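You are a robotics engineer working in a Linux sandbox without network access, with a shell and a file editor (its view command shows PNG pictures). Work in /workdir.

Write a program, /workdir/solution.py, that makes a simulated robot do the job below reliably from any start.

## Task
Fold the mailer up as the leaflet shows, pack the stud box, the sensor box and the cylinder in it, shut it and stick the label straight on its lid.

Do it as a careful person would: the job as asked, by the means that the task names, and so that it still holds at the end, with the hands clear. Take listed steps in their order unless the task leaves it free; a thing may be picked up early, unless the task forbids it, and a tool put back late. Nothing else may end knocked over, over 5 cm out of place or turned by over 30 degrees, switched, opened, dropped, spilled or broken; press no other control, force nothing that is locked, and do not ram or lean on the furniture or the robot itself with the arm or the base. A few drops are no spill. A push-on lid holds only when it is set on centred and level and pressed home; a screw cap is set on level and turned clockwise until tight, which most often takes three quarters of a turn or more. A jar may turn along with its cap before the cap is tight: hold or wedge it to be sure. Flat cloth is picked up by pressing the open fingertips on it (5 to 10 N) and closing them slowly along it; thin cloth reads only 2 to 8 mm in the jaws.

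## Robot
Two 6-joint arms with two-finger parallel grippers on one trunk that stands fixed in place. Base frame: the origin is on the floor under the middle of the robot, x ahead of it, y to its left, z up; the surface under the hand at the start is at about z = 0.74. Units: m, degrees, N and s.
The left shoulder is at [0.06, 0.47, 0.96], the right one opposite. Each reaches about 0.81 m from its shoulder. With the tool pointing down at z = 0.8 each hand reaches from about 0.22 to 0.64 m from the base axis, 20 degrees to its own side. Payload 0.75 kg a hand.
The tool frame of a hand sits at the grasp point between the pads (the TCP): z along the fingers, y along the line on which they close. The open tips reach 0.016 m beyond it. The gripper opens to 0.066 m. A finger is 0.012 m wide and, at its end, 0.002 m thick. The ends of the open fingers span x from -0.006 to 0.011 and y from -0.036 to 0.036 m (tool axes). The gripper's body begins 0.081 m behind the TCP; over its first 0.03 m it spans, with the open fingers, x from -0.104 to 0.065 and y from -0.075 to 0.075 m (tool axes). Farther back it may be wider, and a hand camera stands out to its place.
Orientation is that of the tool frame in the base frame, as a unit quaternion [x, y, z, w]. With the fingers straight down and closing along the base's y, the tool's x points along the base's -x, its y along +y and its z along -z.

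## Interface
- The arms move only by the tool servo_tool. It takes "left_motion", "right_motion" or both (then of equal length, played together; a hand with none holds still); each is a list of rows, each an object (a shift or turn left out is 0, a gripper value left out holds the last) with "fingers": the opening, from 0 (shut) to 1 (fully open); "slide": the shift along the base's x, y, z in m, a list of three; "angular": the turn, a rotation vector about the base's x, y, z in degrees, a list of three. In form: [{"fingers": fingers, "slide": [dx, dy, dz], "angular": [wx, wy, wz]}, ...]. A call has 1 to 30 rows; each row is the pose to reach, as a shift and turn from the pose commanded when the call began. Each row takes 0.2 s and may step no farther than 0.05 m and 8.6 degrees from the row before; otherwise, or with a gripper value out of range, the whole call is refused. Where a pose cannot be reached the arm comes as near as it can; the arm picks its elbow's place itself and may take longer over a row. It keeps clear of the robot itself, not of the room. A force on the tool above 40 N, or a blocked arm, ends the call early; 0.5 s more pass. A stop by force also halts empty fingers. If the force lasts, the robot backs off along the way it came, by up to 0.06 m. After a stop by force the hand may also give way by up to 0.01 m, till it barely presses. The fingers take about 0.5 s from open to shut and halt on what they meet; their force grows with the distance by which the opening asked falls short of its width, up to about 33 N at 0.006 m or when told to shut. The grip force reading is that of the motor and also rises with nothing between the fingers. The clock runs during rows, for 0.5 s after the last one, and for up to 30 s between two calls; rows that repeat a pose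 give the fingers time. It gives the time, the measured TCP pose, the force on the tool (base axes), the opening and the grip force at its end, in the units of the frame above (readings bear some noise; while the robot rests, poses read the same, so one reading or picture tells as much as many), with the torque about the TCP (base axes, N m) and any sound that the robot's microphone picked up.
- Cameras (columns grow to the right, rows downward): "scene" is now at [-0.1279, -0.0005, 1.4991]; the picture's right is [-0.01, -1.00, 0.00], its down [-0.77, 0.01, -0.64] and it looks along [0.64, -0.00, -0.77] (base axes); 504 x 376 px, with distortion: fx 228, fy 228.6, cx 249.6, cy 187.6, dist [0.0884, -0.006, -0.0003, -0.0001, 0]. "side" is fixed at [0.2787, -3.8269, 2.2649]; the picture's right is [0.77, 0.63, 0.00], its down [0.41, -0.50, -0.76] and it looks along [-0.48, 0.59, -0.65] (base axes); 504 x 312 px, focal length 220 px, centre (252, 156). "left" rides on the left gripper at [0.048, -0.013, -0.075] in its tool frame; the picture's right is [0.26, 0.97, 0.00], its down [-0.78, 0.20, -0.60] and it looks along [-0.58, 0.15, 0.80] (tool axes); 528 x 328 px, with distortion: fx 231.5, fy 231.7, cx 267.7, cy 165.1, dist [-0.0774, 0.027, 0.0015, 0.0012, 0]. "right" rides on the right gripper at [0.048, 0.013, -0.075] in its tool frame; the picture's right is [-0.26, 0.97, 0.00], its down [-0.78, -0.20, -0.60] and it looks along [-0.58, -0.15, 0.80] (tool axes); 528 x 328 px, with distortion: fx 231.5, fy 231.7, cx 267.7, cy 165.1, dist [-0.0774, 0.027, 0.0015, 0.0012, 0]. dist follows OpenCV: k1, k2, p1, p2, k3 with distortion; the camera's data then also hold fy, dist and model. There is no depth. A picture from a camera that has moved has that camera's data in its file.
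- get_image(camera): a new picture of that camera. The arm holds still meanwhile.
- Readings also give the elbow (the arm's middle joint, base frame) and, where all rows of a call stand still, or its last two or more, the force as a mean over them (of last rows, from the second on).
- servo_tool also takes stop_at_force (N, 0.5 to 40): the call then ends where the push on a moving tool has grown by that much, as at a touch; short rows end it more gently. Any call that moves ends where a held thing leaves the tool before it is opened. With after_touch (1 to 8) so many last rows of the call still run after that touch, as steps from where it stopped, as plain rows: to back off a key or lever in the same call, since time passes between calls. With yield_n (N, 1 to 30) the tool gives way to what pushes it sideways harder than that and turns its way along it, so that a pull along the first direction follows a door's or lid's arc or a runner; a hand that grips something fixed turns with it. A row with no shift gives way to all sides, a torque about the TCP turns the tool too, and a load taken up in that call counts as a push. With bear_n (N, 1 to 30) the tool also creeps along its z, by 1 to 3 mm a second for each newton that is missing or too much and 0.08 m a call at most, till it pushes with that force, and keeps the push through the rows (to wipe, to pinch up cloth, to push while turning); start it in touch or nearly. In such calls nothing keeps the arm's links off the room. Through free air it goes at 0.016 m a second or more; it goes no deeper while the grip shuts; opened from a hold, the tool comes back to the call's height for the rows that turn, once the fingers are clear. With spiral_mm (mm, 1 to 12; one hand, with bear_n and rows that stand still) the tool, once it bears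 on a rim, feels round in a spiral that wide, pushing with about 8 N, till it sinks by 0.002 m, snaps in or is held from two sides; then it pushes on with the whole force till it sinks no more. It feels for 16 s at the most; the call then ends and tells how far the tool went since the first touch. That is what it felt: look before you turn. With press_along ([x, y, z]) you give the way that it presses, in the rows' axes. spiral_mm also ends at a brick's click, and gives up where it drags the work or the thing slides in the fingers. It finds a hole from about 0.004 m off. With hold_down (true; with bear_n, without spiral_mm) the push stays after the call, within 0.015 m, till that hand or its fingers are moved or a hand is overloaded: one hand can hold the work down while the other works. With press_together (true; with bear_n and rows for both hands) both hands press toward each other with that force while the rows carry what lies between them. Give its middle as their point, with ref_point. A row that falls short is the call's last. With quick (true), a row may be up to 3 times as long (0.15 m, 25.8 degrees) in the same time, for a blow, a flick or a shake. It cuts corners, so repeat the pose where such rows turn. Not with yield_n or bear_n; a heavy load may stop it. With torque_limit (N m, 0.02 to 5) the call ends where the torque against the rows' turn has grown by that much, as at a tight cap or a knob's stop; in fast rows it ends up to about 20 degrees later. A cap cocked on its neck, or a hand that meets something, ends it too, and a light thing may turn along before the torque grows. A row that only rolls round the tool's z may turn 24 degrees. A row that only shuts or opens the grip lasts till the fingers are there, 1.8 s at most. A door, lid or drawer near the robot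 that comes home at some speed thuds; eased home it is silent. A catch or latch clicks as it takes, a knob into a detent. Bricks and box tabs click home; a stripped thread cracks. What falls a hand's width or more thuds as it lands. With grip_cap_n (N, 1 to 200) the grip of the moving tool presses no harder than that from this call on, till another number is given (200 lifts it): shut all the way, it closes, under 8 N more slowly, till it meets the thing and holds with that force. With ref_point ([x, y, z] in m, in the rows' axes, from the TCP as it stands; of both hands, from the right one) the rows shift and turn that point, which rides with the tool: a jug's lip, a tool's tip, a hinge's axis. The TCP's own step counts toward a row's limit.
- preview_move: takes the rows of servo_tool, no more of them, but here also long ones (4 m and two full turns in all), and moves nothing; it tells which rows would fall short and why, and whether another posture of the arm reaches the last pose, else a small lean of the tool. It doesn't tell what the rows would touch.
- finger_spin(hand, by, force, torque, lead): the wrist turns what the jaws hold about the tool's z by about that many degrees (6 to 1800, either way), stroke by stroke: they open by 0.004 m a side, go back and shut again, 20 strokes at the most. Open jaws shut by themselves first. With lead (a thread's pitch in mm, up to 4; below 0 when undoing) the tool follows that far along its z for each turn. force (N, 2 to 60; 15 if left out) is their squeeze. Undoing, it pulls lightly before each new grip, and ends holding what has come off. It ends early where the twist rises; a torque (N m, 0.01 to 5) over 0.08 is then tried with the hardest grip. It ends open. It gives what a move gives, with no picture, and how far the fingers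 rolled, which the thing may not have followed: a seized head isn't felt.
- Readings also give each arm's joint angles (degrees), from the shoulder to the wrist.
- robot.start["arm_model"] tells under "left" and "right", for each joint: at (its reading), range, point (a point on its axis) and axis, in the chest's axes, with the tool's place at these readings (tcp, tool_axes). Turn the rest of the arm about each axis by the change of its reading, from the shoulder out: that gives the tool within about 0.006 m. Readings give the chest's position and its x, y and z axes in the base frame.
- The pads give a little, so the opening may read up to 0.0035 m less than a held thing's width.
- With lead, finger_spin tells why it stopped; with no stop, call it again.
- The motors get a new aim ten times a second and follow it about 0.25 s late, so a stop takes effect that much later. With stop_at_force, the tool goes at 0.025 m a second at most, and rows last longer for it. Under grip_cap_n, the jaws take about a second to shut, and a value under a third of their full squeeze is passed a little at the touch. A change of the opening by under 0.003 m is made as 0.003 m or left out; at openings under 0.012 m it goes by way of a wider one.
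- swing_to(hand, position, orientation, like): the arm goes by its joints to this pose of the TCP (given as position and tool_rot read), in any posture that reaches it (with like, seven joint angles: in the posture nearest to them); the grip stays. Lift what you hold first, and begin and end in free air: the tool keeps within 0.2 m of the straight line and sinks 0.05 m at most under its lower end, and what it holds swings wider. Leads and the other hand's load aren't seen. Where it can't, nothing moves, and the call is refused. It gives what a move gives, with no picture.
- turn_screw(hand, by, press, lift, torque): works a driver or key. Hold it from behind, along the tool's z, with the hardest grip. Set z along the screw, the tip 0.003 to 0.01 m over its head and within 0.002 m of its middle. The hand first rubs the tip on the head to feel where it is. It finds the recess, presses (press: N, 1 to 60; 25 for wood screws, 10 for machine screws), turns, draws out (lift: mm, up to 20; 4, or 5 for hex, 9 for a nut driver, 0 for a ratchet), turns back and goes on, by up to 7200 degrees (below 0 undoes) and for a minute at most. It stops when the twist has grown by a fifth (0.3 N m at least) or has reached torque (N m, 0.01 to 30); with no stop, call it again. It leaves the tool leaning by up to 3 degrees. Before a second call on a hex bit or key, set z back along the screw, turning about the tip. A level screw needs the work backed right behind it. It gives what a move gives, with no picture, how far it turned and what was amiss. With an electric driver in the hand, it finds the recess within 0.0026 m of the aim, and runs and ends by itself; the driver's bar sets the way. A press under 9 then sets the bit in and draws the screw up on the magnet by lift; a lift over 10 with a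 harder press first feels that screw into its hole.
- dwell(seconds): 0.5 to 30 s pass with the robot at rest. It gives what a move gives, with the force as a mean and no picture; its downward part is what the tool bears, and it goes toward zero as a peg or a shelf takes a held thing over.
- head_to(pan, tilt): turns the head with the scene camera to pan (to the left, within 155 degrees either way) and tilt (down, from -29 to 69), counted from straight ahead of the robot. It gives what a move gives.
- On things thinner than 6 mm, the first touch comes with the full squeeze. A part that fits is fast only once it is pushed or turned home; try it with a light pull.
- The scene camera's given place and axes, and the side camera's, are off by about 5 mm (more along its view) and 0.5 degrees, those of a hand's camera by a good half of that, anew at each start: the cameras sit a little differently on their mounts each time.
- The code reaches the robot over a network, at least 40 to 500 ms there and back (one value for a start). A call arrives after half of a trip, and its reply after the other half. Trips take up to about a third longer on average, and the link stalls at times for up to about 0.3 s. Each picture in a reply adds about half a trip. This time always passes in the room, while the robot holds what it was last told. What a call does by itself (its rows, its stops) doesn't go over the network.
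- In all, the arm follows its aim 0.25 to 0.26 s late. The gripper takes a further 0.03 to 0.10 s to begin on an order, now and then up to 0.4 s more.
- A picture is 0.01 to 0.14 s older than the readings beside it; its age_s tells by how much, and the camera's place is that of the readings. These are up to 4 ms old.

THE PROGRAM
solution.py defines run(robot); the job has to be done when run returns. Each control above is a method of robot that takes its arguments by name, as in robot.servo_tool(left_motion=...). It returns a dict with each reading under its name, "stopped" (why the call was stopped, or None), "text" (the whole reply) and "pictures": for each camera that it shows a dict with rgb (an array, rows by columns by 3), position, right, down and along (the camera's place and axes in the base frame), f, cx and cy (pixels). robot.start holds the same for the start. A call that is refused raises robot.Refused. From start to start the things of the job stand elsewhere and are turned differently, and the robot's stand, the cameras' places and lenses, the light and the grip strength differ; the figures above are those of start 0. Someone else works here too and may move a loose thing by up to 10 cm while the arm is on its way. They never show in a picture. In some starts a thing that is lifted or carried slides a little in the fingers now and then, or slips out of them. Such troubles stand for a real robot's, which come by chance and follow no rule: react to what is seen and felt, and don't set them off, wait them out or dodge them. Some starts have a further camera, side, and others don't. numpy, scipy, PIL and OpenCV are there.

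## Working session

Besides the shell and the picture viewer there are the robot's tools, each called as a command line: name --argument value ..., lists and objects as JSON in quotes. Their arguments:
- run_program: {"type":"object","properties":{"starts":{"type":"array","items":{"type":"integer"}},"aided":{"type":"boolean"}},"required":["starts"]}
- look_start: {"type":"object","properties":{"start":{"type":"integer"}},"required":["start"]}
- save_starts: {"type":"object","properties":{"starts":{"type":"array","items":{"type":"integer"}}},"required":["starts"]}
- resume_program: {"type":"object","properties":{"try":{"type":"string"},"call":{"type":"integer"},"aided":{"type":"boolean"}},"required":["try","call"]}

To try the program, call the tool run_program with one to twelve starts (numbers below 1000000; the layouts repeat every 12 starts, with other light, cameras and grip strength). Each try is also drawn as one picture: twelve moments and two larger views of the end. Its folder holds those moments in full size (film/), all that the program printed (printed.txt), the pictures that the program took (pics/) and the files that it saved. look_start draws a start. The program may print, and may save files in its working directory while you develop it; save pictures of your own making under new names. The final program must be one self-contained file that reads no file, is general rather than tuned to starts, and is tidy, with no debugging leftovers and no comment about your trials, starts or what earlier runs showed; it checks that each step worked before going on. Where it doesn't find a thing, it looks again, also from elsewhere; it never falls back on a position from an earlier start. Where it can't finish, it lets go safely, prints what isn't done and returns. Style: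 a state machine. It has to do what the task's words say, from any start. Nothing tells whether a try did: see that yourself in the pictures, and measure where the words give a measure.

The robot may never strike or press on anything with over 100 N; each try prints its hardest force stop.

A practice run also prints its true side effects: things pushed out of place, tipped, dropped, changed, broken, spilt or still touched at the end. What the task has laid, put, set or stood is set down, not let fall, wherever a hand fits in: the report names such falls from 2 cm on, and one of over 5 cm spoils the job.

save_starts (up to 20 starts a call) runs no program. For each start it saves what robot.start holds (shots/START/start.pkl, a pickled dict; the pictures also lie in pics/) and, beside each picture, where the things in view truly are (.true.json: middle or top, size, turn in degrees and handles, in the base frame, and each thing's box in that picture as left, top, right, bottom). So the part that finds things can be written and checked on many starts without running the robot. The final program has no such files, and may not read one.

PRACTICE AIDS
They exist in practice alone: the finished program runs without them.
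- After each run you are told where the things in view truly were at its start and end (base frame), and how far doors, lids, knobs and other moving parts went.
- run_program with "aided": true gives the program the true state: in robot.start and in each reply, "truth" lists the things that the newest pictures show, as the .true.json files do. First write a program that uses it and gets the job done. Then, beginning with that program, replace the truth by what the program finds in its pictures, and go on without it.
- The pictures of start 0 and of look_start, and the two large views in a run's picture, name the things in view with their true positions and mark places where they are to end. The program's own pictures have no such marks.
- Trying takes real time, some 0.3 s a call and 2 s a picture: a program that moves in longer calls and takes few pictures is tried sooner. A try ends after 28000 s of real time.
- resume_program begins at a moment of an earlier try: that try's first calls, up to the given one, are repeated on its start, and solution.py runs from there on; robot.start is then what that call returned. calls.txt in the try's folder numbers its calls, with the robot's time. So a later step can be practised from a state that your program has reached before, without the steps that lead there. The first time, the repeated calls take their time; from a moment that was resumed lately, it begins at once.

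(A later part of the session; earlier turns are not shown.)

```bash
cd /workdir; cat src/90_job.py
```

```text
# ---------------------------------------------------------------- the job

WATCH_FOLDING = ([0, 225, 150], attitude(-90, 0, 15))     # from where a hand's camera sees the mailer
WATCH_BOX = ([20, 235, 150], attitude(-90, 0, 35))
PACKING = Place(0.355, 0.08, 0)               # where both hands reach the box best
LOCKED_SIDE = {'outer': 90, 'top': 83, 'inner': 97, 'front ear': 90, 'back ear': 90}
SPRUNG_LID = {'lid': 50, 'flap': 56, 'left wing': 92, 'right wing': 92}     # as it stands with its flap outside
FALL_BACK = {'back wall': 'square up', 'front wall': 'move up', 'left lock': 'left side', 'right lock': 'right side',
             'wings': 'flap', 'shut': 'flap'}
MOST_VISITS, MOST_TROUBLES = 14, 5


class Job:
    """The state machine. Each state does one step, checks it, and gives the next state."""

    def __init__(self, robot):
        self.hands, self.bench = Hands(robot), Bench()
        self.eyes = Eyes(self.hands, self.bench)
        self.mailer, self.folds = self.bench.mailer, self.bench.folds
        self.left, self.right, self.both = (Hand(self.hands, self.bench, self.mailer, *sides)
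                                            for sides in (['left'], ['right'], SIDES))
        self.clicks_before = {}               # for each side, the clicks that were heard before it was rolled
        self.packed = {}                      # for each item in the box, its place in the box's frame
        self.held = self.grasp = None
        self.visits, self.troubles = collections.Counter(), collections.Counter()

    # ------------------------------------------------------------ looking

    def rest(self):
        for side in SIDES:
            self.both.travel_to(side, rest_pose(side), 66)

    def overview(self, side, *others):
        views = []
        for pose in overview_poses(side):
            self.both.travel_to(side, pose, 66)
            views += [self.eyes.shoot(name) for name in (side, *others)]
        return views

    def search(self, what, find, *sides):
        """Seeks a thing from the head, then from above with each hand in turn."""
        place = find([self.eyes.shoot('scene')])
        for side in sides:
            if not place:
                place = find(self.overview(side, 'scene'))
                self.both.travel_to(side, rest_pose(side))
        if not place:
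            raise Trouble('the %s is not to be seen' % what)
        return place

    def find_label(self):
        self.bench.feeder = self.bench.label.place = self.search('label', self.eyes.find_label, 'right', 'left')

    def find_items(self):
        """Looks over the bench for the items that are not packed."""
        names = [name for name in ('sensor box', 'stud box', 'cylinder') if name not in self.packed]
        for name in names:
            self.bench.items[name].place = None
        for side in SIDES:
            views = self.overview(side)
            for name in names:
                self.bench.items[name].place = self.bench.items[name].place or self.eyes.find_item(name, views)
            missing = [name for name in names if not self.bench.items[name].place]
            if not missing:
                return
            self.both.travel_to(side, rest_pose(side))
        raise Trouble('the %s is not to be seen' % missing[0])

    def look(self, hand=None, **expected):
        """Looks at the mailer, from the side if a hand is given. `expected` names the folds that should have changed."""
        expected = {name.replace('_', ' '): angle for name, angle in expected.items()}
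        changed = {name: self.folds[name] for name in expected}
        self.folds.update(expected)
        if hand:
            square = Thing(Place(max(self.mailer.place.x, 0.3), self.mailer.place.y, 0))
            hand.at(square).travel(*(WATCH_BOX if self.is_locked('right') else WATCH_FOLDING), 66)
        self.eyes.see_mailer(changed)

    def is_locked(self, side):
        return side + ' outer' in self.bench.locked

    def stands(self, end):
        return self.folds['back'] > 60 and self.folds['lid'] < -25 if end == 'back' else self.folds['front'] > 72

    # ------------------------------------------------------------ moving and holding the mailer

    def station(self, x, y):
        """A place for the mailer, moved left if the flat blank would meet the feeder there."""
        corners = self.bench.feeder.world([[x, y, 0] for x in (-38, FEEDER[0][1]) for y in FEEDER[1]])
        return Place(x, max(y, corners[:, 1].max() + 0.195 + y), 0)

    def bring_to(self, goal):
        """Whether the mailer is at a place; if not, it is slid there, with a fingertip on each flat side wall."""
        start = self.mailer.place
        way = np.array([goal.x - start.x, goal.y - start.y, 1.25 * (goal.angle - start.angle)])
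        if np.all(np.abs(way) < [8 * MM, 16 * MM, 5.5]):
            return True
        places = [start.shifted(*way * f) for f in np.linspace(0, 1, 7)]

        def pose(side, place, height):
            point = place.world([0, SIGN[side] * 130, height])
            R = attitude(-90 * SIGN[side], np.clip((0.30 - point[0]) * 250, 0, 22), 20 * SIGN[side])
            return point - R @ TIP, R

        def move(legs, speed, loads=None):
            self.hands.play(self.hands.trace({s: [pose(s, *leg) for leg in legs] for s in SIDES}, speed)[0], loads=loads)

        for side in SIDES:
            self.both.travel_to(side, pose(side, start, 50), 0)
        move([(start, 12)], 0.1)
        self.both.settle()
        move([(start, CARD + 1)], 0.03)
        self.both.press([0, 1.5, -8])
        loads = {s: [self.hands[s].load + 3.5 * unit(pose(s, goal, 0)[0] - pose(s, start, 0)[0])] * 8 for s in SIDES}
        move([(place, CARD + 1) for place in places], 0.06, loads)
        self.both.let_go([0, 0, 50])
        self.mailer.place = goal
        self.look(self.both)
        return False

    def hold_box(self):
        hold_side_wall(self.left)
        if self.left.opening() < 4:
            raise Trouble('the left wall could not be gripped')

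    def put_box(self):
        """Draws the box by its held left wall to where it is packed, and lets go."""
        self.mailer.place = PACKING
        self.left.go(([0, 95, 37], astride()), speed=60)
        self.left.relax()
        self.left.grip(30)
        self.left.back_off(80)
        self.look(self.both, lid=self.folds['lid'])

    def centre_box(self):
        if not self.mailer.place.near(PACKING, 28, 9):
            self.hold_box()
            self.put_box()

    def hold_down(self, hand, x, y, height, axes, opening, load, **expected):
        """Comes down on the floor from a height and pins it."""
        before = self.mailer.place
        hand.travel([x, y, height], axes, opening)
        hand.pin(x, y, axes, opening, load)
        self.look(**expected)
        if not before.near(self.mailer.place, 12, 6):
            raise Trouble('the mailer has moved')

    def hold_floor(self, hand):
        """Pins the floor between the standing end walls; the near finger also backs the front wall."""
        self.hold_down(hand, -10, 33, 85, attitude(90, 0, 15), 54, (0, -4, -20), front=84)

    # ------------------------------------------------------------ parts of the folding

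    def lift(self, hand, stroke, height, **expected):
        """Repeats a lifting stroke till the folds that it bends add up to an angle."""
        for attempt in range(5):
            if sum(self.folds[name] for name in expected) > height:
                return
            if attempt < 4:
                stroke(hand)
                self.look(None if 'front' in expected else hand, **expected)
        raise Trouble('the %s fold could not be lifted' % list(expected)[-1])

    def fold_ears(self, hand):
        for end, pushed in (('back', (7, 13)), ('front', (-3, -2))):
            name = '%s %s ear' % (hand.side, end)
            for _ in range(3):
                if self.folds[name] < 60:
                    fold_ear(hand, end, self.folds[end], self.folds[end] + np.array(pushed))
                    self.look(hand, **{name: 82, end: self.folds[end]})
            if self.folds[name] < 60:
                raise Trouble('the %s does not stay in' % name)

    def crease_side(self, hand, holder):
        outer, top, inner = (hand.side + ' ' + part for part in ('outer', 'top', 'inner'))
        if self.folds[outer] > 25:
            return
        self.lift(hand, lift_inner_wall, 22, **{top: 18, inner: 14})
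        holder.press([0, 0, -8])
        pinch_inner_wall(hand, self.folds[top] + self.folds[inner])
        if hand.opening() < 1:
            raise Trouble('the %s inner wall could not be gripped' % hand.side)
        crease_side_wall(hand)
        self.look(hand, **{outer: 45, top: 35, inner: 15})
        if self.folds[outer] <= 25:
            raise Trouble('the %s side does not stay up' % hand.side)

    def lock_side(self, hand, easer=None):
        """Rolls a side wall over the ears and works it down till both its tabs are heard to go home."""
        outer, top, inner = (hand.side + ' ' + part for part in ('outer', 'top', 'inner'))
        heard = self.clicks_before.setdefault(hand.side, self.hands.clicks)
        caught = self.folds[outer] > 80       # rolled over already, with the tabs resting on the floor
        if not caught:
            raise_side_wall(hand, self.folds[outer], self.folds[top] + self.folds[inner])
        if easer:
            ease_back_wall(easer)
        if caught:
            hand.travel([0, 95, 100], astride(), 30)
            seat_side_wall(hand, 24)
            hold_side_wall(hand)
        else:
            roll_side_wall(hand)
            if hand.lag() > 22:
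                leave_side_wall(hand)
                raise Trouble('the %s wall does not roll over' % hand.side)
            squeeze_side_wall(hand)
        for stroke in (wipe_side_wall, squeeze_side_wall, wipe_side_wall) if caught else (wipe_side_wall, wipe_side_wall):
            if self.hands.clicks < heard + 2:
                stroke(hand)
        leave_side_wall(hand)
        if self.hands.clicks < heard + 2:
            self.folds.update({outer: 90, top: 65, inner: 114})
            self.look(hand, **{outer: 52, top: 35, inner: 65})
            raise Trouble('the %s wall did not lock' % hand.side)
        for part, angle in LOCKED_SIDE.items():
            self.folds[hand.side + ' ' + part] = angle
            self.bench.locked.add(hand.side + ' ' + part)
        seat_side_wall(hand)
        self.look(hand)

    # ------------------------------------------------------------ parts of the packing

    def take_item(self, name):
        """Grips an item on the bench. Gives the hand in the item's frame, and the point and tool axes of the grip."""
        thing, width = self.bench.items[name], ITEMS[name][1]
        hand = self.left.at(thing)
        for _ in range(4):
            x, axes = choose_item_grasp(hand, name)
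            hand.travel([x, 0, 82], axes, 66)
            before, thing.place = thing.place, self.eyes.find_item(name, [self.eyes.shoot(hand.side)], thing.place)
            if not thing.place:
                raise Trouble('the %s is not where it was' % name)
            if thing.place.near(before, 15, 12):
                hand.go(([x, 0, 30], axes), opening=width + 15)
                hand.settle()
                hand.go(([x, 0, GRIP_HEIGHT], axes), speed=50)
                hand.grip(0, cap=15, rows=5)
                if abs(hand.opening() + 1 - width) < 5:
                    self.held, hand.arm.cargo = (name, thing.place, x, axes), cargo_spheres(name, x * axes[0, 0])
                    return hand, x, axes
                hand.grip(66)
                hand.shift([0, 0, 70])
        raise Trouble('the %s could not be gripped' % name)

    def release_item(self, hand, gap):
        hand.grip(ITEMS[self.held[0]][1] + gap)
        self.held, hand.arm.cargo = None, NO_CARGO
        hand.back_off(85)

    def set_down(self, spot):
        """Sets the held item on the bench, from close above that place."""
        name, _, x, axes = self.held
        hand = self.left.at(Thing(spot))
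        hand.go(([x, 0, 34], axes), ([x, 0, 16], axes), carrying=True)
        hand.settle()
        hand.go(([x, 0, GRIP_HEIGHT + 0.5], axes), speed=40)
        self.release_item(hand, 15)
        self.bench.items[name].place = self.eyes.find_item(name, [self.eyes.shoot(hand.side)], spot) or spot

    def room_for(self, name, place):
        """How far (mm) an item at a place is from where the mailer is folded."""
        return min(distance_to_blank(name, place, self.station(x, 0.06)) for x in (0.315, 0.405))

    def set_aside(self, hand):
        """Sets the item that has just been gripped on the nearest handy spot at the side of the bench."""
        name, place, x, axes = self.held
        for spot in spots_near(place):
            if (self.room_for(name, spot) > 55 and distance_to_blank(name, spot, self.mailer.place) > 25
                    and is_free(hand, name, spot, x, axes)):
                hand.go(([x, 0, 34], axes), carrying=True)
                return self.set_down(spot)
        raise Trouble('there is no room for the %s' % name)

    def is_inside(self, place):
        return bool(np.all(np.abs(self.mailer.place.local(place.origin)[:2]) < [50, 85]))

    # ------------------------------------------------------------ states

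    def survey(self):
        """Finds the things, and calibrates the arms and cameras on the flat blank."""
        self.rest()
        self.find_label()
        place = self.mailer.place = self.search('mailer', self.eyes.find_blank, 'left')
        views = []
        for side in SIDES:
            for pose in survey_poses(side, place):
                self.both.travel_to(side, pose)
                views.append(self.eyes.shoot(side))
            self.both.travel_to(side, rest_pose(side))
        if not place.near(self.search('mailer', self.eyes.find_blank, 'left'), 4, 1.5):
            return 'survey'
        self.eyes.calibrate(views + [self.eyes.shoot('scene')])
        self.find_label()
        return 'make room'

    def make_room(self):
        """Sets aside the items that lie where the mailer is to be folded."""
        items = self.bench.items
        if not all(thing.place for thing in items.values()):
            self.find_items()
        crowding = [name for name, thing in items.items() if self.room_for(name, thing.place) < 42]
        if not crowding:
            self.look(self.both)
            return 'square up'
        name = max(crowding, key=lambda n: [grasp[0] for grasp in item_grasps(self.left.at(items[n]), n)])
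        self.set_aside(self.take_item(name)[0])
        return 'make room'

    def square_up(self):
        if self.stands('back'):
            return 'move up'
        return 'back wall' if self.bring_to(self.station(0.315, 0.06)) else 'square up'

    def back_wall(self):
        self.hold_down(self.right, -15, -50, 50, attitude(-90, -12, 22), 0, (4, -1, -20))
        if self.folds['back'] < 15:
            self.lift(self.left, lift_lid, 17, lid=27)
        pinch_lid(self.left, self.folds['back'], self.folds['lid'])
        if self.left.opening() < 1:
            raise Trouble('the lid could not be gripped')
        raise_back_wall(self.left)
        self.folds.update(back=70, lid=15)
        self.look(back=108, lid=-50)
        if self.folds['lid'] > -20:
            self.left.go(at_lid(45, 35))
            self.folds.update(back=30, lid=35)
            raise Trouble('the back wall did not swing over')
        self.left.go(at_lid(110, -60, twist=10), at_lid(128, -68, twist=5), at_lid(138, -72), speed=80)
        self.right.let_go([0, 0, 15], [-15, 160, 66])
        crease_back_wall(self.left)
        self.folds.update(back=73, lid=-48)
        self.look(self.both, back=73, lid=-48, left_back_ear=-12, right_back_ear=-12)
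        if not self.stands('back'):
            raise Trouble('the back wall does not stand')
        return 'move up'

    def move_up(self):
        if self.stands('front'):
            return 'right ears'
        return 'front wall' if self.bring_to(self.station(0.405, 0.06)) else 'move up'

    def front_wall(self):
        if self.folds['front'] <= 17:
            self.hold_down(self.right, 9, 72, 50, attitude(-66, 4, 35), 0, (-7, 0, -26))
            self.lift(self.left, lift_front_wall, 17, front=30)
            self.right.let_go([0, 0, 12])
        else:
            self.right.travel([24, 112, 50], attitude(-90, 0, 35), 18)
        self.right.pin(24, 112, attitude(-90, 0, 35), 18, load=[-2, 0, -18])
        push_front_wall(self.left)
        self.right.let_go([0, 40, 60])
        self.look(self.both, front=87, left_front_ear=-12, right_front_ear=-12)
        if not self.stands('front'):
            raise Trouble('the front wall does not stand')
        return 'right ears'

    def right_ears(self):
        self.hold_floor(self.left)
        self.fold_ears(self.right)
        self.left.let_go([0, 0, 80])
        self.left.travel(*WATCH_FOLDING, 66)
        return 'left side'

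    def left_side(self):
        if self.is_locked('left'):
            return 'right side'
        self.hold_floor(self.right)
        self.fold_ears(self.left)
        self.crease_side(self.left, self.right)
        self.right.let_go([0, 0, 80])
        return 'left lock'

    def left_lock(self):
        for end in ('front', 'back'):
            ear = 'right %s ear' % end
            self.look(self.right, **{end: self.folds[end], ear: self.folds[ear]})
            upright_end_wall(self.right, end, self.folds[end], self.folds[ear])
            self.folds.update({end: 91, ear: 90})
            if end == 'back':
                self.look()
                self.lock_side(self.left, easer=self.right)
            self.right.relax()
            self.right.grip(30)
            self.right.back_off(50)
        self.look(self.right, back=90, front=90)
        return 'right side'

    def right_side(self):
        if self.is_locked('right'):
            return 'pack'
        self.hold_box()
        self.mailer.place = self.station(0.355, 0.11)
        self.left.go(([0, 95, 37], astride()), speed=60)
        self.left.go(([0, 95, 35], astride()), speed=30, load=[0, 0, -3])
        self.look(self.right)
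        self.fold_ears(self.right)
        self.crease_side(self.right, self.left)
        return 'right lock'

    def right_lock(self):
        self.lock_side(self.right)
        self.put_box()
        return 'pack'

    def pack(self):
        self.centre_box()
        items = self.bench.items
        for name, place in self.packed.items():
            items[name].place = self.mailer.place.absolute(place)
        if not all(thing.place for thing in items.values()):
            self.find_items()
        self.packed = {name: self.mailer.place.relative(thing.place) for name, thing in items.items()
                       if name in self.packed or self.is_inside(thing.place)}
        name = next((name for name in ITEMS if name not in self.packed), None)
        if name is None:
            return 'flap'
        hand, x, axes = self.take_item(name)
        grip = grip_pose(x, axes)
        if not -15 < slant(grip) < 5:
            self.set_aside(hand)
            return 'pack'
        hand.go(([x, 0, 38], axes), carrying=True)
        items[name].place = None
        self.look()
        berth, axes = choose_berth(name, self.packed, grip)
        self.left.go(*way_into_box(self.left, berth, axes), speed=150, carrying=True)
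        slid, sunk = self.eyes.find_held(name, hand.side, grip)
        point = berth + [-np.sign(axes[0, 0] * grip[1][0, 0]) * slid, 0, -min(sunk, 0) / 2]
        self.left.go((point + [0, 0, 20], axes), carrying=True)
        self.left.settle()
        self.left.go((point, axes), speed=40)
        self.release_item(self.left, 7)
        there = self.mailer.place.absolute(Place(4 * MM, berth[1] * MM, 0, CARD * MM))
        self.packed[name] = self.mailer.place.relative(self.eyes.find_item(name, [self.eyes.shoot(hand.side)], there) or there)
        return 'pack'

    def flap(self):
        self.look(self.both, lid=self.folds['lid'])
        if self.folds['lid'] > 20:
            return 'shut'
        self.centre_box()
        if self.folds['flap'] < 55:
            fold_flap(self.left, self.folds['lid'])
            self.look(self.both, flap=72, lid=self.folds['lid'])
        if self.folds['flap'] < 55:
            raise Trouble('the flap does not stay bent')
        return 'wings'

    def wings(self):
        for stroke, angle, enough in ((bend_wings, 42, 22), (squeeze_wings, 93, 80)):
            sides = [side for side in SIDES if self.folds[side + ' wing'] < enough]
            if sides:
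                stroke(Hand(self.hands, self.bench, self.mailer, *sides), self.folds['lid'])
                self.look(self.both, lid=self.folds['lid'], **{side + ' wing': angle for side in sides})
                self.centre_box()
            if any(self.folds[side + ' wing'] < enough for side in sides):
                raise Trouble('a wing does not stay up')
        return 'shut'

    def shut(self):
        if self.folds['lid'] < 64:
            swing_lid(self.left, self.folds['lid'], self.folds['flap'])
            self.folds.update(SPRUNG_LID)
            tuck_flap(self.left)
            self.folds.update(lid=71, flap=112)
        point, axes = on_lid_top(self.folds['lid'] - 1)
        self.right.travel(point + [0, 35, 45], axes, 0)
        self.right.go((point, axes), speed=50)
        self.left.grip(self.left.opening() + 16)
        self.left.shift(-100 * self.left.axes()[:, 2] + [-10, 0, 15])
        self.right.go(*[on_lid_top(lid) for lid in np.linspace(self.folds['lid'], 91, 5)[1:]], speed=30)
        self.right.press([0, 0, -10])
        self.right.let_go([0, 0, 60])
        self.folds.update(SPRUNG_LID)
        self.look(self.both, lid=90, flap=90)
        if self.folds['lid'] < 84:
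            raise Trouble('the lid does not stay shut')
        return 'take label'

    def take_label(self):
        self.rest()
        self.find_label()
        grasp, label = choose_label_grasp(self.hands, self.bench), self.bench.label
        hand = Hand(self.hands, self.bench, label, grasp.side)
        near, grip, lifted = grasp.taking()
        hand.travel(*near, 26)
        seen = self.eyes.find_label([self.eyes.shoot(grasp.side)], label.place, 20, 4 * MM)
        if not seen:
            raise Trouble('the label is not where it was')
        label.place = seen
        hand.go(grasp.step(0, back=30))
        hand.settle()
        hand.go(grip, speed=50)
        hand.grip(0, rows=5)
        hand.grip(0)
        if hand.opening() > 1.5:
            raise Trouble('the fingers have met the feeder')
        self.grasp = grasp
        hand.go(lifted, speed=30)
        label.place = None
        if self.eyes.find_label([self.eyes.shoot(grasp.side)], seen, 8):
            self.grasp = None
            raise Trouble('the label has not left the feeder')
        return 'lay label'

    def lay_label(self):
        if not self.grasp:
            return 'press label'
        aim, goal = Thing(label_goal(self.mailer.place)), Thing()
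        hand = Hand(self.hands, self.bench, aim, self.grasp.side)
        presser = (self.left if hand.side == 'right' else self.right).at(goal)
        above, *down, out, away = self.grasp.laying()
        hand.travel(*above)
        hand.settle()
        self.look(presser)
        goal.place = label_goal(self.mailer.place)
        if not goal.place.near(aim.place, 10, 5):
            return 'lay label'
        views = [self.eyes.shoot(name) for name in ('scene', presser.side)]
        hanging = self.eyes.find_held_label(views, aim.place, MIRROR[hand.side] @ above[0]) or aim.place
        aim.place = goal.place.absolute(hanging.relative(aim.place))
        hand.go(down[0])
        hand.settle()
        hand.go(*down[1:], speed=25)
        presser.travel([0, 30, 50], DABBING, 50)
        dab(presser, 20)
        hand.grip(6)
        self.grasp = None
        hand.go(out, speed=25)
        hand.go(away)
        presser.let_go([0, 0, 15], [0, 30, 60])
        return 'press label'

    def press_label(self):
        self.look(self.both, lid=90)
        goal = label_goal(self.mailer.place)
        label = self.eyes.find_label([self.eyes.shoot(name) for name in ('scene', *SIDES)], goal, 28)
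        if not label:
            return 'take label'
        presser = self.left.at(Thing(label))
        presser.travel([0, 20, 50], DABBING, 50)
        for y in (0, 20, 38, -20, -38):
            dab(presser, y)
            presser.let_go([0, 0, 15])
        return 'finish'

    def finish(self):
        self.look(self.both, lid=90)
        if self.folds['lid'] < 84:
            print('not done: the lid has come open')
        goal = label_goal(self.mailer.place)
        label = self.eyes.find_label([self.eyes.shoot(name) for name in ('scene', *SIDES)], goal, 28)
        if not (label and label.near(goal, 15, 5)):
            print('not done: the label is not straight in its place on the lid')
        self.rest()
        return 'done'

    # ------------------------------------------------------------ troubles

    def let_go(self):
        """Sets down or lets go of what is held, but for the label, and draws the free hands back."""
        if self.held and self.left.opening() > 20:
            self.left.relax()
            self.left.at(Thing(self.held[1])).travel([self.held[2], 0, 34], self.held[3])
            self.set_down(self.held[1])
        elif self.held:
            self.bench.items[self.held[0]].place, self.held, self.left.arm.cargo = None, None, NO_CARGO
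        for hand in sorted((self.left, self.right), key=Hand.opening, reverse=True):
            if not (self.grasp and self.grasp.side == hand.side):
                hand.relax()
                hand.grip(min(hand.opening() + 25, 66))
                hand.back_off(70)

    def recover(self):
        self.let_go()
        if self.mailer.place and not self.grasp:
            self.look(self.both, **{name: self.folds[name] for name in list(PANELS)[1:] if name not in self.bench.locked})

    def give_up(self):
        self.grasp = None
        for action in (self.let_go, self.rest):
            with contextlib.suppress(Trouble, self.hands.robot.Refused):
                action()
        undone = ['the mailer is not folded up'] * (not self.is_locked('right'))
        undone += ['the %s is not packed' % name for name in ITEMS if name not in self.packed]
        undone += ['the lid is not shut'] * (not self.visits['take label']) + ['the label is not stuck on']
        print('not done: ' + '; '.join(undone))
        return 'done'

    def step(self, state):
        """Runs one state. After a trouble the hands let go and an earlier state takes over, but only so often."""
        self.visits[state] += 1
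        try:
            if self.visits[state] > MOST_VISITS:
                raise Trouble('there is no headway')
            return getattr(self, state.replace(' ', '_'))()
        except (Trouble, self.hands.robot.Refused) as trouble:
            print('%s: %s' % (state, trouble))
        self.troubles[state] += 1
        if self.troubles[state] > MOST_TROUBLES:
            return self.give_up()
        with contextlib.suppress(Trouble, self.hands.robot.Refused):
            self.recover()
        return FALL_BACK.get(state, state)
```

```bash
cd /workdir; cat src/25_box.py src/27_bench.py src/50_hand.py src/65_pack.py
```

```text
# ---------------------------------------------------------------- the mailer

def mirrored(half):
    return list(half) + [(x, -y) for x, y in half[::-1]]


def panel_table():
    """For each panel: its parent, a point on its crease, the crease's axis, and its outline on the flat blank."""
    panels = {'floor': (None, (0, 0), (0, 0), mirrored([(-56.5, 98.2), (56.5, 98.2)])),
              'front': ('floor', (-56.5, 0), (0, 1), mirrored([(-56.5, 95), (-119.5, 95)])),
              'back': ('floor', (56.5, 0), (0, -1), mirrored([(56.5, 95), (119.5, 95)])),
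              'lid': ('back', (119.5, 0), (0, -1), mirrored([(119.5, 87), (229.5, 87)])),
              'flap': ('lid', (229.5, 0), (0, -1), mirrored([(229.5, 83), (270, 83), (283, 77), (288.7, 64)]))}
    ear = [(60, 95), (60, 147.5), (103, 147.5), (117, 122), (117, 95)]
    for side, s in SIGN.items():
        for name, parent, outline in (
                ('outer', 'floor', [(-58, 98.2), (-58, 161.3), (58, 161.3), (58, 98.2)]),
                ('top', side + ' outer', [(-55, 161.3), (-55, 168.1), (55, 168.1), (55, 161.3)]),
                ('inner', side + ' top', [(-54.5, 168.1), (-52.5, 230), (52.5, 230), (54.5, 168.1)]),
                ('front ear', 'front', [(-x, y) for x, y in ear]),
                ('back ear', 'back', ear),
                ('wing', 'lid', [(121, 87), (127, 103.5), (136.5, 117.5), (150, 130.5), (169, 141), (204.5, 141),
                                 (223.5, 87)])):
            panels[side + ' ' + name] = (parent, (0, s * outline[0][1]), (s, 0), [(x, s * y) for x, y in outline])
    return panels


PANELS = panel_table()
CARD = 3.0                                    # thickness of the card in mm; the creases lie in its middle


def panel_frames(folds):
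    """For each panel the turn and shift that take its points on the flat blank to where they are folded to."""
    frames = {'floor': (np.eye(3), np.zeros(3))}
    for name, (parent, point, axis, _) in PANELS.items():
        if parent:
            R, t = frames[parent]
            turn, point = spin(np.radians(folds.get(name, 0.0)) * np.r_[axis, 0]), np.r_[point, CARD / 2]
            frames[name] = (R @ turn, R @ (point - turn @ point) + t)
    return frames


def on_panel(name, folds, x, y, lift=0.0):
    """Where a point of the flat blank is once folded; lift counts from the middle of the card to its upper face."""
    R, t = panel_frames(folds)[name]
    return R @ [x, y, CARD / 2 + lift] + t


# ---------------------------------------------------------------- what stands on the bench, and ways round it

ITEMS = {'stud box': (85, 50, 18), 'sensor box': (95, 40, 16), 'cylinder': (80, 32, 16)}     # sizes in mm
LABEL = (76, 100)                             # along and across the feeder
FEEDER_HEIGHT = 75
FEEDER = ((-14.3, 103.7), (-60, 60), (-FEEDER_HEIGHT, 0))     # its extent from the middle of the label that it offers
SURROUNDINGS = {'deck': ((-300, 160), (-900, 900), (0, 185)), 'bench': ((-300, 1200), (-900, 900), (-300, 0)),
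                'left base': ((0, 180), (380, 560), (0, 170)), 'right base': ((0, 180), (-560, -380), (0, 170)),
                'wall': ((0, 1200), (635, 900), (0, 900)), 'leaflet': ((675, 1200), (-500, 150), (0, 280)),
                'leaflet foot': ((620, 1200), (-500, 150), (0, 12)), 'clutter': ((370, 1200), (-900, -505), (0, 60))}


class Thing:
    def __init__(self, place=None):
        self.place = place


def block(place, extent, R=np.eye(3), t=np.zeros(3)):
    """The middle, axes and half sizes of a block, from its extent in a frame on a thing."""
    low, high = np.array(extent, float).T
    return place.world(R @ (low + high) / 2 + t), place.R @ R, (high - low) / 2 * MM


class Bench:
    """Where the things are believed to be."""

    def __init__(self):
        self.mailer, self.label = Thing(), Thing()
        self.items = {name: Thing() for name in ITEMS}
        self.feeder = None
        self.folds = {name: 0.0 for name in PANELS}
        self.locked = set()                   # folds that cannot change any more

    def blocks(self, without=()):
        blocks = {name: block(Place(0, 0, 0), extent) for name, extent in SURROUNDINGS.items()}
        if self.feeder:
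            blocks['feeder'] = block(self.feeder, FEEDER)
        if self.label.place:
            blocks['label'] = block(self.label.place, ((-38, 38), (-50, 50), (-1, 1)))
        for name, (length, width, height) in ITEMS.items():
            if self.items[name].place:
                blocks[name] = block(self.items[name].place, ((-length / 2, length / 2), (-width / 2, width / 2), (0, height)))
        if self.mailer.place:
            for name, frame in panel_frames(self.folds).items():
                outline = np.array(PANELS[name][3])
                blocks[name] = block(self.mailer.place, [*zip(outline.min(0), outline.max(0)), (0, CARD)], *frame)
        return {name: b for name, b in blocks.items() if name not in without}


def gaps(middles, radii, blocks):
    """The gaps between spheres and blocks, with the blocks along the last axis."""
    centres, axes, halves = map(np.array, zip(*blocks.values()))
    beyond = np.abs(np.einsum('...bi,bij->...bj', middles[..., None, :] - centres, axes)) - halves
    return np.linalg.norm(np.maximum(beyond, 0), axis=-1) + np.minimum(beyond.max(-1), 0) - radii[:, None]


class Router:
    """Finds ways for one arm through free air."""

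    def __init__(self, hands, side, blocks, opening):
        self.arm, self.blocks, self.opening = hands[side], blocks, opening
        other = hands['left' if side == 'right' else 'right']
        self.other = other.spheres(other.q, other.width)

    def room(self, postures):
        """For each posture the least gap to each block, and last to the other arm."""
        middles, radii = self.arm.spheres(postures, self.opening)
        apart = np.linalg.norm(middles[:, :, None] - self.other[0][0], axis=-1) - radii[:, None] - self.other[1]
        return np.c_[gaps(middles, radii, self.blocks).min(1), apart.min((1, 2)) - 5 * MM]

    @staticmethod
    def leg(a, b):
        n = int(max(np.abs(b - a) / np.radians([3.5, 3.5, 5, 7, 7, 8]))) + 1
        return a + (b - a) * (np.arange(1, n + 1) / n)[:, None]

    def detours(self, q):
        """Postures near q with the hand drawn back, raised or moved to its own side."""
        p, R = self.arm.pose(q)
        found = [q]
        for back, up, out in itertools.product((0, 0.06), (0, 0.06, 0.14), (0, 0.07, 0.15)):
            if back or up or out:
                via, fine = self.arm.solve(p - back * R[:, 2] + [0, out * SIGN[self.arm.side], up], R, q)
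                found += [via] * fine
        return found

    def route(self, start, goal, margin=20 * MM):
        """Rows of motor angles from one posture to another; near the ends, what room they have will do."""
        ends = self.room([start, goal])
        anchors = self.arm.spheres([start, goal], self.opening)[0]

        def free(a, b):
            rows = np.vstack([self.leg(a, (a + b) / 2), self.leg((a + b) / 2, b)])
            away = np.linalg.norm(self.arm.spheres(rows, self.opening)[0][:, None] - anchors, axis=-1).max(-1)
            need = np.minimum((ends + 0.12 * away[..., None]).min(1) - 3 * MM, margin)
            return bool(np.all(self.room(rows) >= need))

        if free(start, goal):
            return list(self.leg(start, goal))
        firsts = [q for q in self.detours(start) if free(start, q)]
        lasts = [q for q in self.detours(goal) if free(q, goal)]
        rest = self.arm.reach(*rest_pose(self.arm.side))
        ways = [(start, a, b, goal) for a in firsts for b in lasts] + [(start, a, rest, b, goal) for a in firsts for b in lasts]
        for way in sorted(ways, key=lambda w: np.abs(np.diff(w, axis=0) * [2, 2, 2, 1, 1, 0.5]).max(1).sum()):
            if all(free(a, b) for a, b in zip(way[1:-2], way[2:-1])):
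                return [q for a, b in zip(way, way[1:]) if a is not b for q in self.leg(a, b)]
        raise Trouble('the %s hand finds no free way' % self.arm.side)


def rest_pose(side):
    R = attitude(-20 * SIGN[side])
    return np.array([0.27, 0.43 * SIGN[side], 0.98]) - R @ TIP, R


# ---------------------------------------------------------------- hands at a thing

NO_LOAD = np.zeros(3)
OUTWARD = np.array([0.0, 1.0])
MIRROR = {side: np.diag([1.0, SIGN[side], 1.0]) for side in SIDES}


def pad(axes, toward, opening):
    """The tip of the pad, in the tool frame, of the finger that lies toward a direction."""
    return TIP + [0, np.sign(axes[:, 1] @ np.r_[toward, 0][:3]) * opening * MM / 2, 0]


class Hand:
    """One hand, or both alike, moved in the frame of a thing: in mm, mirrored so that Y points to the hand's side."""

    def __init__(self, hands, bench, thing, *sides):
        self.hands, self.bench, self.thing, self.sides = hands, bench, thing, sides
        self.side, self.arm = sides[0], hands[sides[0]]

    def at(self, thing):
        return Hand(self.hands, self.bench, thing, *self.sides)

    def pose(self, point, axes, at=TIP, side=None):
        m = MIRROR[side or self.side]
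        return self.thing.place.pose(m @ point, m @ axes @ m, m @ at)

    def where(self, at=TIP):
        m = MIRROR[self.side]
        return m @ self.thing.place.local(self.arm.tip(m @ at))

    def axes(self):
        m = MIRROR[self.side]
        return m @ self.thing.place.R.T @ self.arm.pose(self.arm.goal)[1] @ m

    def opening(self):
        return min(self.hands[side].width for side in self.sides) / MM

    def lag(self):
        """How far (mm) the fingertips are from where they are meant to be."""
        return np.linalg.norm(self.arm.miss()) / MM

    def play(self, plans, openings=None, load=None, **options):
        fingers = None if openings is None else dict.fromkeys(plans, np.asarray(openings) * MM)
        loads = None if load is None else {s: np.asarray(load, float) @ MIRROR[s] @ self.thing.place.R.T for s in plans}
        self.hands.play(plans, fingers, loads, **options)

    def stay(self, rows, **options):
        self.play({side: [self.hands[side].goal] * rows for side in self.sides}, **options)

    def trace(self, steps, at, speed):
        return self.hands.trace({s: [self.pose(step[0], step[1], at, s) for step in steps] for s in self.sides}, speed * MM)

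    def go(self, *steps, at=TIP, opening=None, speed=120, **options):
        """Moves the tool's point `at` through (point, tool axes) steps, bearing a load or loads in turn."""
        self.play(self.trace(steps, at, speed)[0], opening, **options)

    def sweep(self, *steps, speed=60, **options):
        """Moves through (point, tool axes, opening) steps, with the fingers keeping pace."""
        plans, counts = self.trace(steps, TIP, speed)
        openings = np.interp(np.arange(1, sum(counts) + 1), np.cumsum([0] + counts), [self.opening()] + [s[2] for s in steps])
        self.play(plans, openings, **options)

    def shift(self, *shifts, opening=None, speed=120, **options):
        """Moves through shifts from where the hand is meant to be, without turning."""
        paths = {}
        for side in self.sides:
            p, R = self.hands[side].pose(self.hands[side].goal)
            paths[side] = [(p + self.thing.place.R @ MIRROR[side] @ shift * MM, R) for shift in shifts]
        self.play(self.hands.trace(paths, speed * MM)[0], opening, **options)

    def back_off(self, distance, **options):
        self.shift(-distance * self.axes()[:, 2], **options)

    def travel(self, point, axes, opening=None, at=TIP, **options):
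        """Goes through free air, round whatever is in the way."""
        for side in self.sides:
            self.travel_to(side, self.pose(point, axes, at, side), opening, **options)

    def travel_to(self, side, pose, opening=None, **options):
        arm = self.hands[side]
        goal = arm.reach(*pose)
        if goal is None:
            raise Trouble('the %s hand cannot reach %s' % (side, np.round(pose[0], 3)))
        router = Router(self.hands, side, self.bench.blocks(), max(arm.width, (opening or 0) * MM))
        self.play({side: router.route(arm.goal, goal)}, opening, **options)
        if np.linalg.norm(arm.miss()) > 7 * MM:
            self.hands.settle([side], 3 * MM)

    def grip(self, opening, cap=200, rows=0):
        """Sets the opening: at once, or little by little over so many rows."""
        self.stay(max(rows, 3), openings=np.linspace(self.opening(), opening, rows + 1)[1:] if rows else opening, grip_cap_n=cap)

    def settle(self):
        self.hands.settle(self.sides)

    def press(self, load):
        """From a pose that just touches: bears on the work with a force, without sliding."""
        self.stay(3, load=load)

    def relax(self):
        """Takes the load off where the hand is."""
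        self.play({side: [self.hands[side].q.copy()] for side in self.sides}, load=NO_LOAD)

    def pin(self, x, y, axes, opening, load=(0, 0, -10)):
        """Pins the card to the bench with the fingertips."""
        self.go(([x, y, 30], axes), ([x, y, 12], axes), opening=opening)
        self.settle()
        self.go(([x, y, CARD + 1], axes), speed=30)
        self.press(load)

    def let_go(self, *shifts):
        self.relax()
        self.shift([0, 0, 8], *shifts)

    def lift_edge(self, edge, outward, axes, opening, steps, loads):
        """Slides a fingertip along the bench against an edge of the card, and carries that edge through the steps.

        The pull of the bench is eased off slowly, so that the finger is hard against the edge before it rises."""
        edge, out, at = np.r_[edge, 0], np.r_[outward, 0], pad(axes, outward, opening)
        self.travel(edge + 6 * out + [0, 0, 50], axes, opening, at)
        self.go((edge + 6 * out + [0, 0, 9], axes), at=at)
        self.settle()
        self.go((edge + 6 * out, axes), at=at, speed=20, load=[NO_LOAD, [0, 0, -3]])
        self.go((edge - out, axes), at=at, speed=12, load=[*loads[0][:2], -3])
        self.go(steps[0], at=at, load=loads[0], stride=1.2 * MM)
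        found = out * np.clip((self.where(at) - steps[0][0]) @ out, -4, 4)
        self.go(*[(point + found, axes) for point, axes in steps[1:]], at=at, speed=50, load=loads[1:])


# ---------------------------------------------------------------- the things to pack

BERTHS = {'stud box': (-4, 0), 'sensor box': (52, -13), 'cylinder': (-56, 13)}     # Y in the mailer, and the hand's lean
GRIP_HEIGHT = 6.5                             # of the fingertips over an item's underside


def outline(name, place):
    """Points round the rim of an item, on the bench."""
    length, width, _ = ITEMS[name]
    return place.world([[x * length / 2, y * width / 2, 0] for x in (-1, -0.5, 0, 0.5, 1) for y in (-1, 0, 1)])


def distance_to_blank(name, place, mailer):
    points = mailer.local(outline(name, place))
    return min(-cv2.pointPolygonTest(np.float32(panel[3]), (x, y), True) for panel in PANELS.values() for x, y, _ in points)


def distance_to_items(bench, name, place):
    others = {n: b for n, b in bench.blocks().items() if n in ITEMS and n != name}
    points = outline(name, place) + [0, 0, 8 * MM]
    return gaps(points, np.zeros(len(points)), others).min() / MM if others else np.inf


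def item_grasps(hand, name):
    """The ways to take an item by its long sides, the roomiest first: room (m), point along the item and tool axes."""
    place, blocks, grasps = hand.thing.place, hand.bench.blocks(without=[name, 'bench']), []
    for yaw, lean, roll, x in itertools.product((0, 180), (0, -12, 12, -24, 24), (0, -11, 11), (0, -12, 12)):
        axes = attitude(yaw, lean, roll)
        postures = [hand.arm.reach(*hand.pose([x, 0, z], axes)) for z in (7, 80)]
        if all(q is not None and -120 < np.degrees(q[5]) < 160 for q in postures):
            room = gaps(*hand.arm.spheres(postures, (ITEMS[name][1] + 15) * MM), blocks)[:, 1:].min()
            handiness = abs(wrap(place.angle + yaw)) / 90 + abs(lean) / 4 + abs(roll) + abs(x) / 3
            grasps.append((min(room, 12 * MM) - handiness * 0.5 * MM, x, axes))
    return sorted(grasps, key=lambda grasp: -grasp[0])


def choose_item_grasp(hand, name):
    """The point and tool axes of the roomiest way to take an item that the robot allows with some margin."""
    for _, x, axes in item_grasps(hand, name)[:20]:
        poses = [hand.pose([x, 0, z], axes) for z in (82, 45, 7)]
        postures = [hand.arm.reach(p + [-6 * MM, 3 * MM, 0], R) for p, R in poses]
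        if all(q is not None for q in postures) and hand.hands.allows(hand.side, postures):
            return x, axes
    hand.thing.place = None
    raise Trouble('the %s is out of reach' % name)


def cargo_spheres(name, x):
    length, width, _ = ITEMS[name]
    return np.array([(TIP[0] / MM - x + f * length / 2, y * (width / 2 - 8), 14, 12)
                     for f in (-0.85, -0.3, 0.3, 0.85) for y in (-1, 1)]) * MM


def grip_pose(x, axes):
    """The origin and axes of a gripped item in the tool frame."""
    level = pointing(axes[:, 2] * [1, 0, 1], axes[:, 0] * [1, 0, 1])
    return TIP - level.T @ [x, 0, GRIP_HEIGHT] * MM, level.T


def slant(grip):
    """The angle by which the wrist leans toward the lid when a gripped item lies level in the box."""
    return np.degrees(np.arctan(grip[1][2, 0] / grip[1][0, 0]))


def spots_near(place):
    """Places at the side of the bench for an item, the handiest first."""
    spots = [Place(x, y, place.angle + turn) for x in np.arange(0.30, 0.59, 0.02) for y in np.arange(0.32, 0.52, 0.02)
             for turn in (0, wrap(-place.angle, 180), wrap(90 - place.angle, 180))]
    return sorted(spots, key=lambda spot: np.linalg.norm(spot.origin - place.origin) + abs(spot.angle - place.angle) * MM)


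def is_free(hand, name, spot, x, axes):
    """Whether a held item can be set down at a place, and taken up from there again."""
    q = hand.arm.reach(*hand.at(Thing(spot)).pose([x, 0, GRIP_HEIGHT], axes))
    return (q is not None and abs(q[5] - hand.arm.goal[5]) < 2 and distance_to_items(hand.bench, name, spot) > 35
            and gaps(*hand.arm.spheres(q, 66 * MM), hand.bench.blocks([name, 'bench', *PANELS])).min() > 8 * MM)


def choose_berth(name, packed, grip):
    """The fingertips' point and the tool axes that set a held item in its berth, on top of whatever lies there."""
    (y, lean), width, floor = BERTHS[name], ITEMS[name][1], CARD
    for other, place in packed.items():
        across = outline(other, place)[:, 1] / MM
        if across.min() < y + width / 2 - 6 and across.max() > y - width / 2 + 6:
            floor = CARD + ITEMS[other][2]
    axes = attitude(0, slant(grip), lean)
    offset = axes @ (grip[0] - TIP) / MM
    return np.array([4 - offset[0], y, floor + GRIP_HEIGHT - 0.5 + width / 2 * np.sin(np.radians(abs(lean)))]), axes


def way_into_box(hand, berth, axes):
    """Steps that keep a held item low, and the wrist clear of the lid's wing, till it is over its berth."""
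    (x0, y0, _), (x, y, z) = hand.where(), berth
    return [([x0, max(y0, 275), 40], hand.axes())] + [(point, axes) for point in (
        [x - 10, 275, 40], [x - 10, 160, 42], [x - 8, 145, 95], [x, y, 95])]
```

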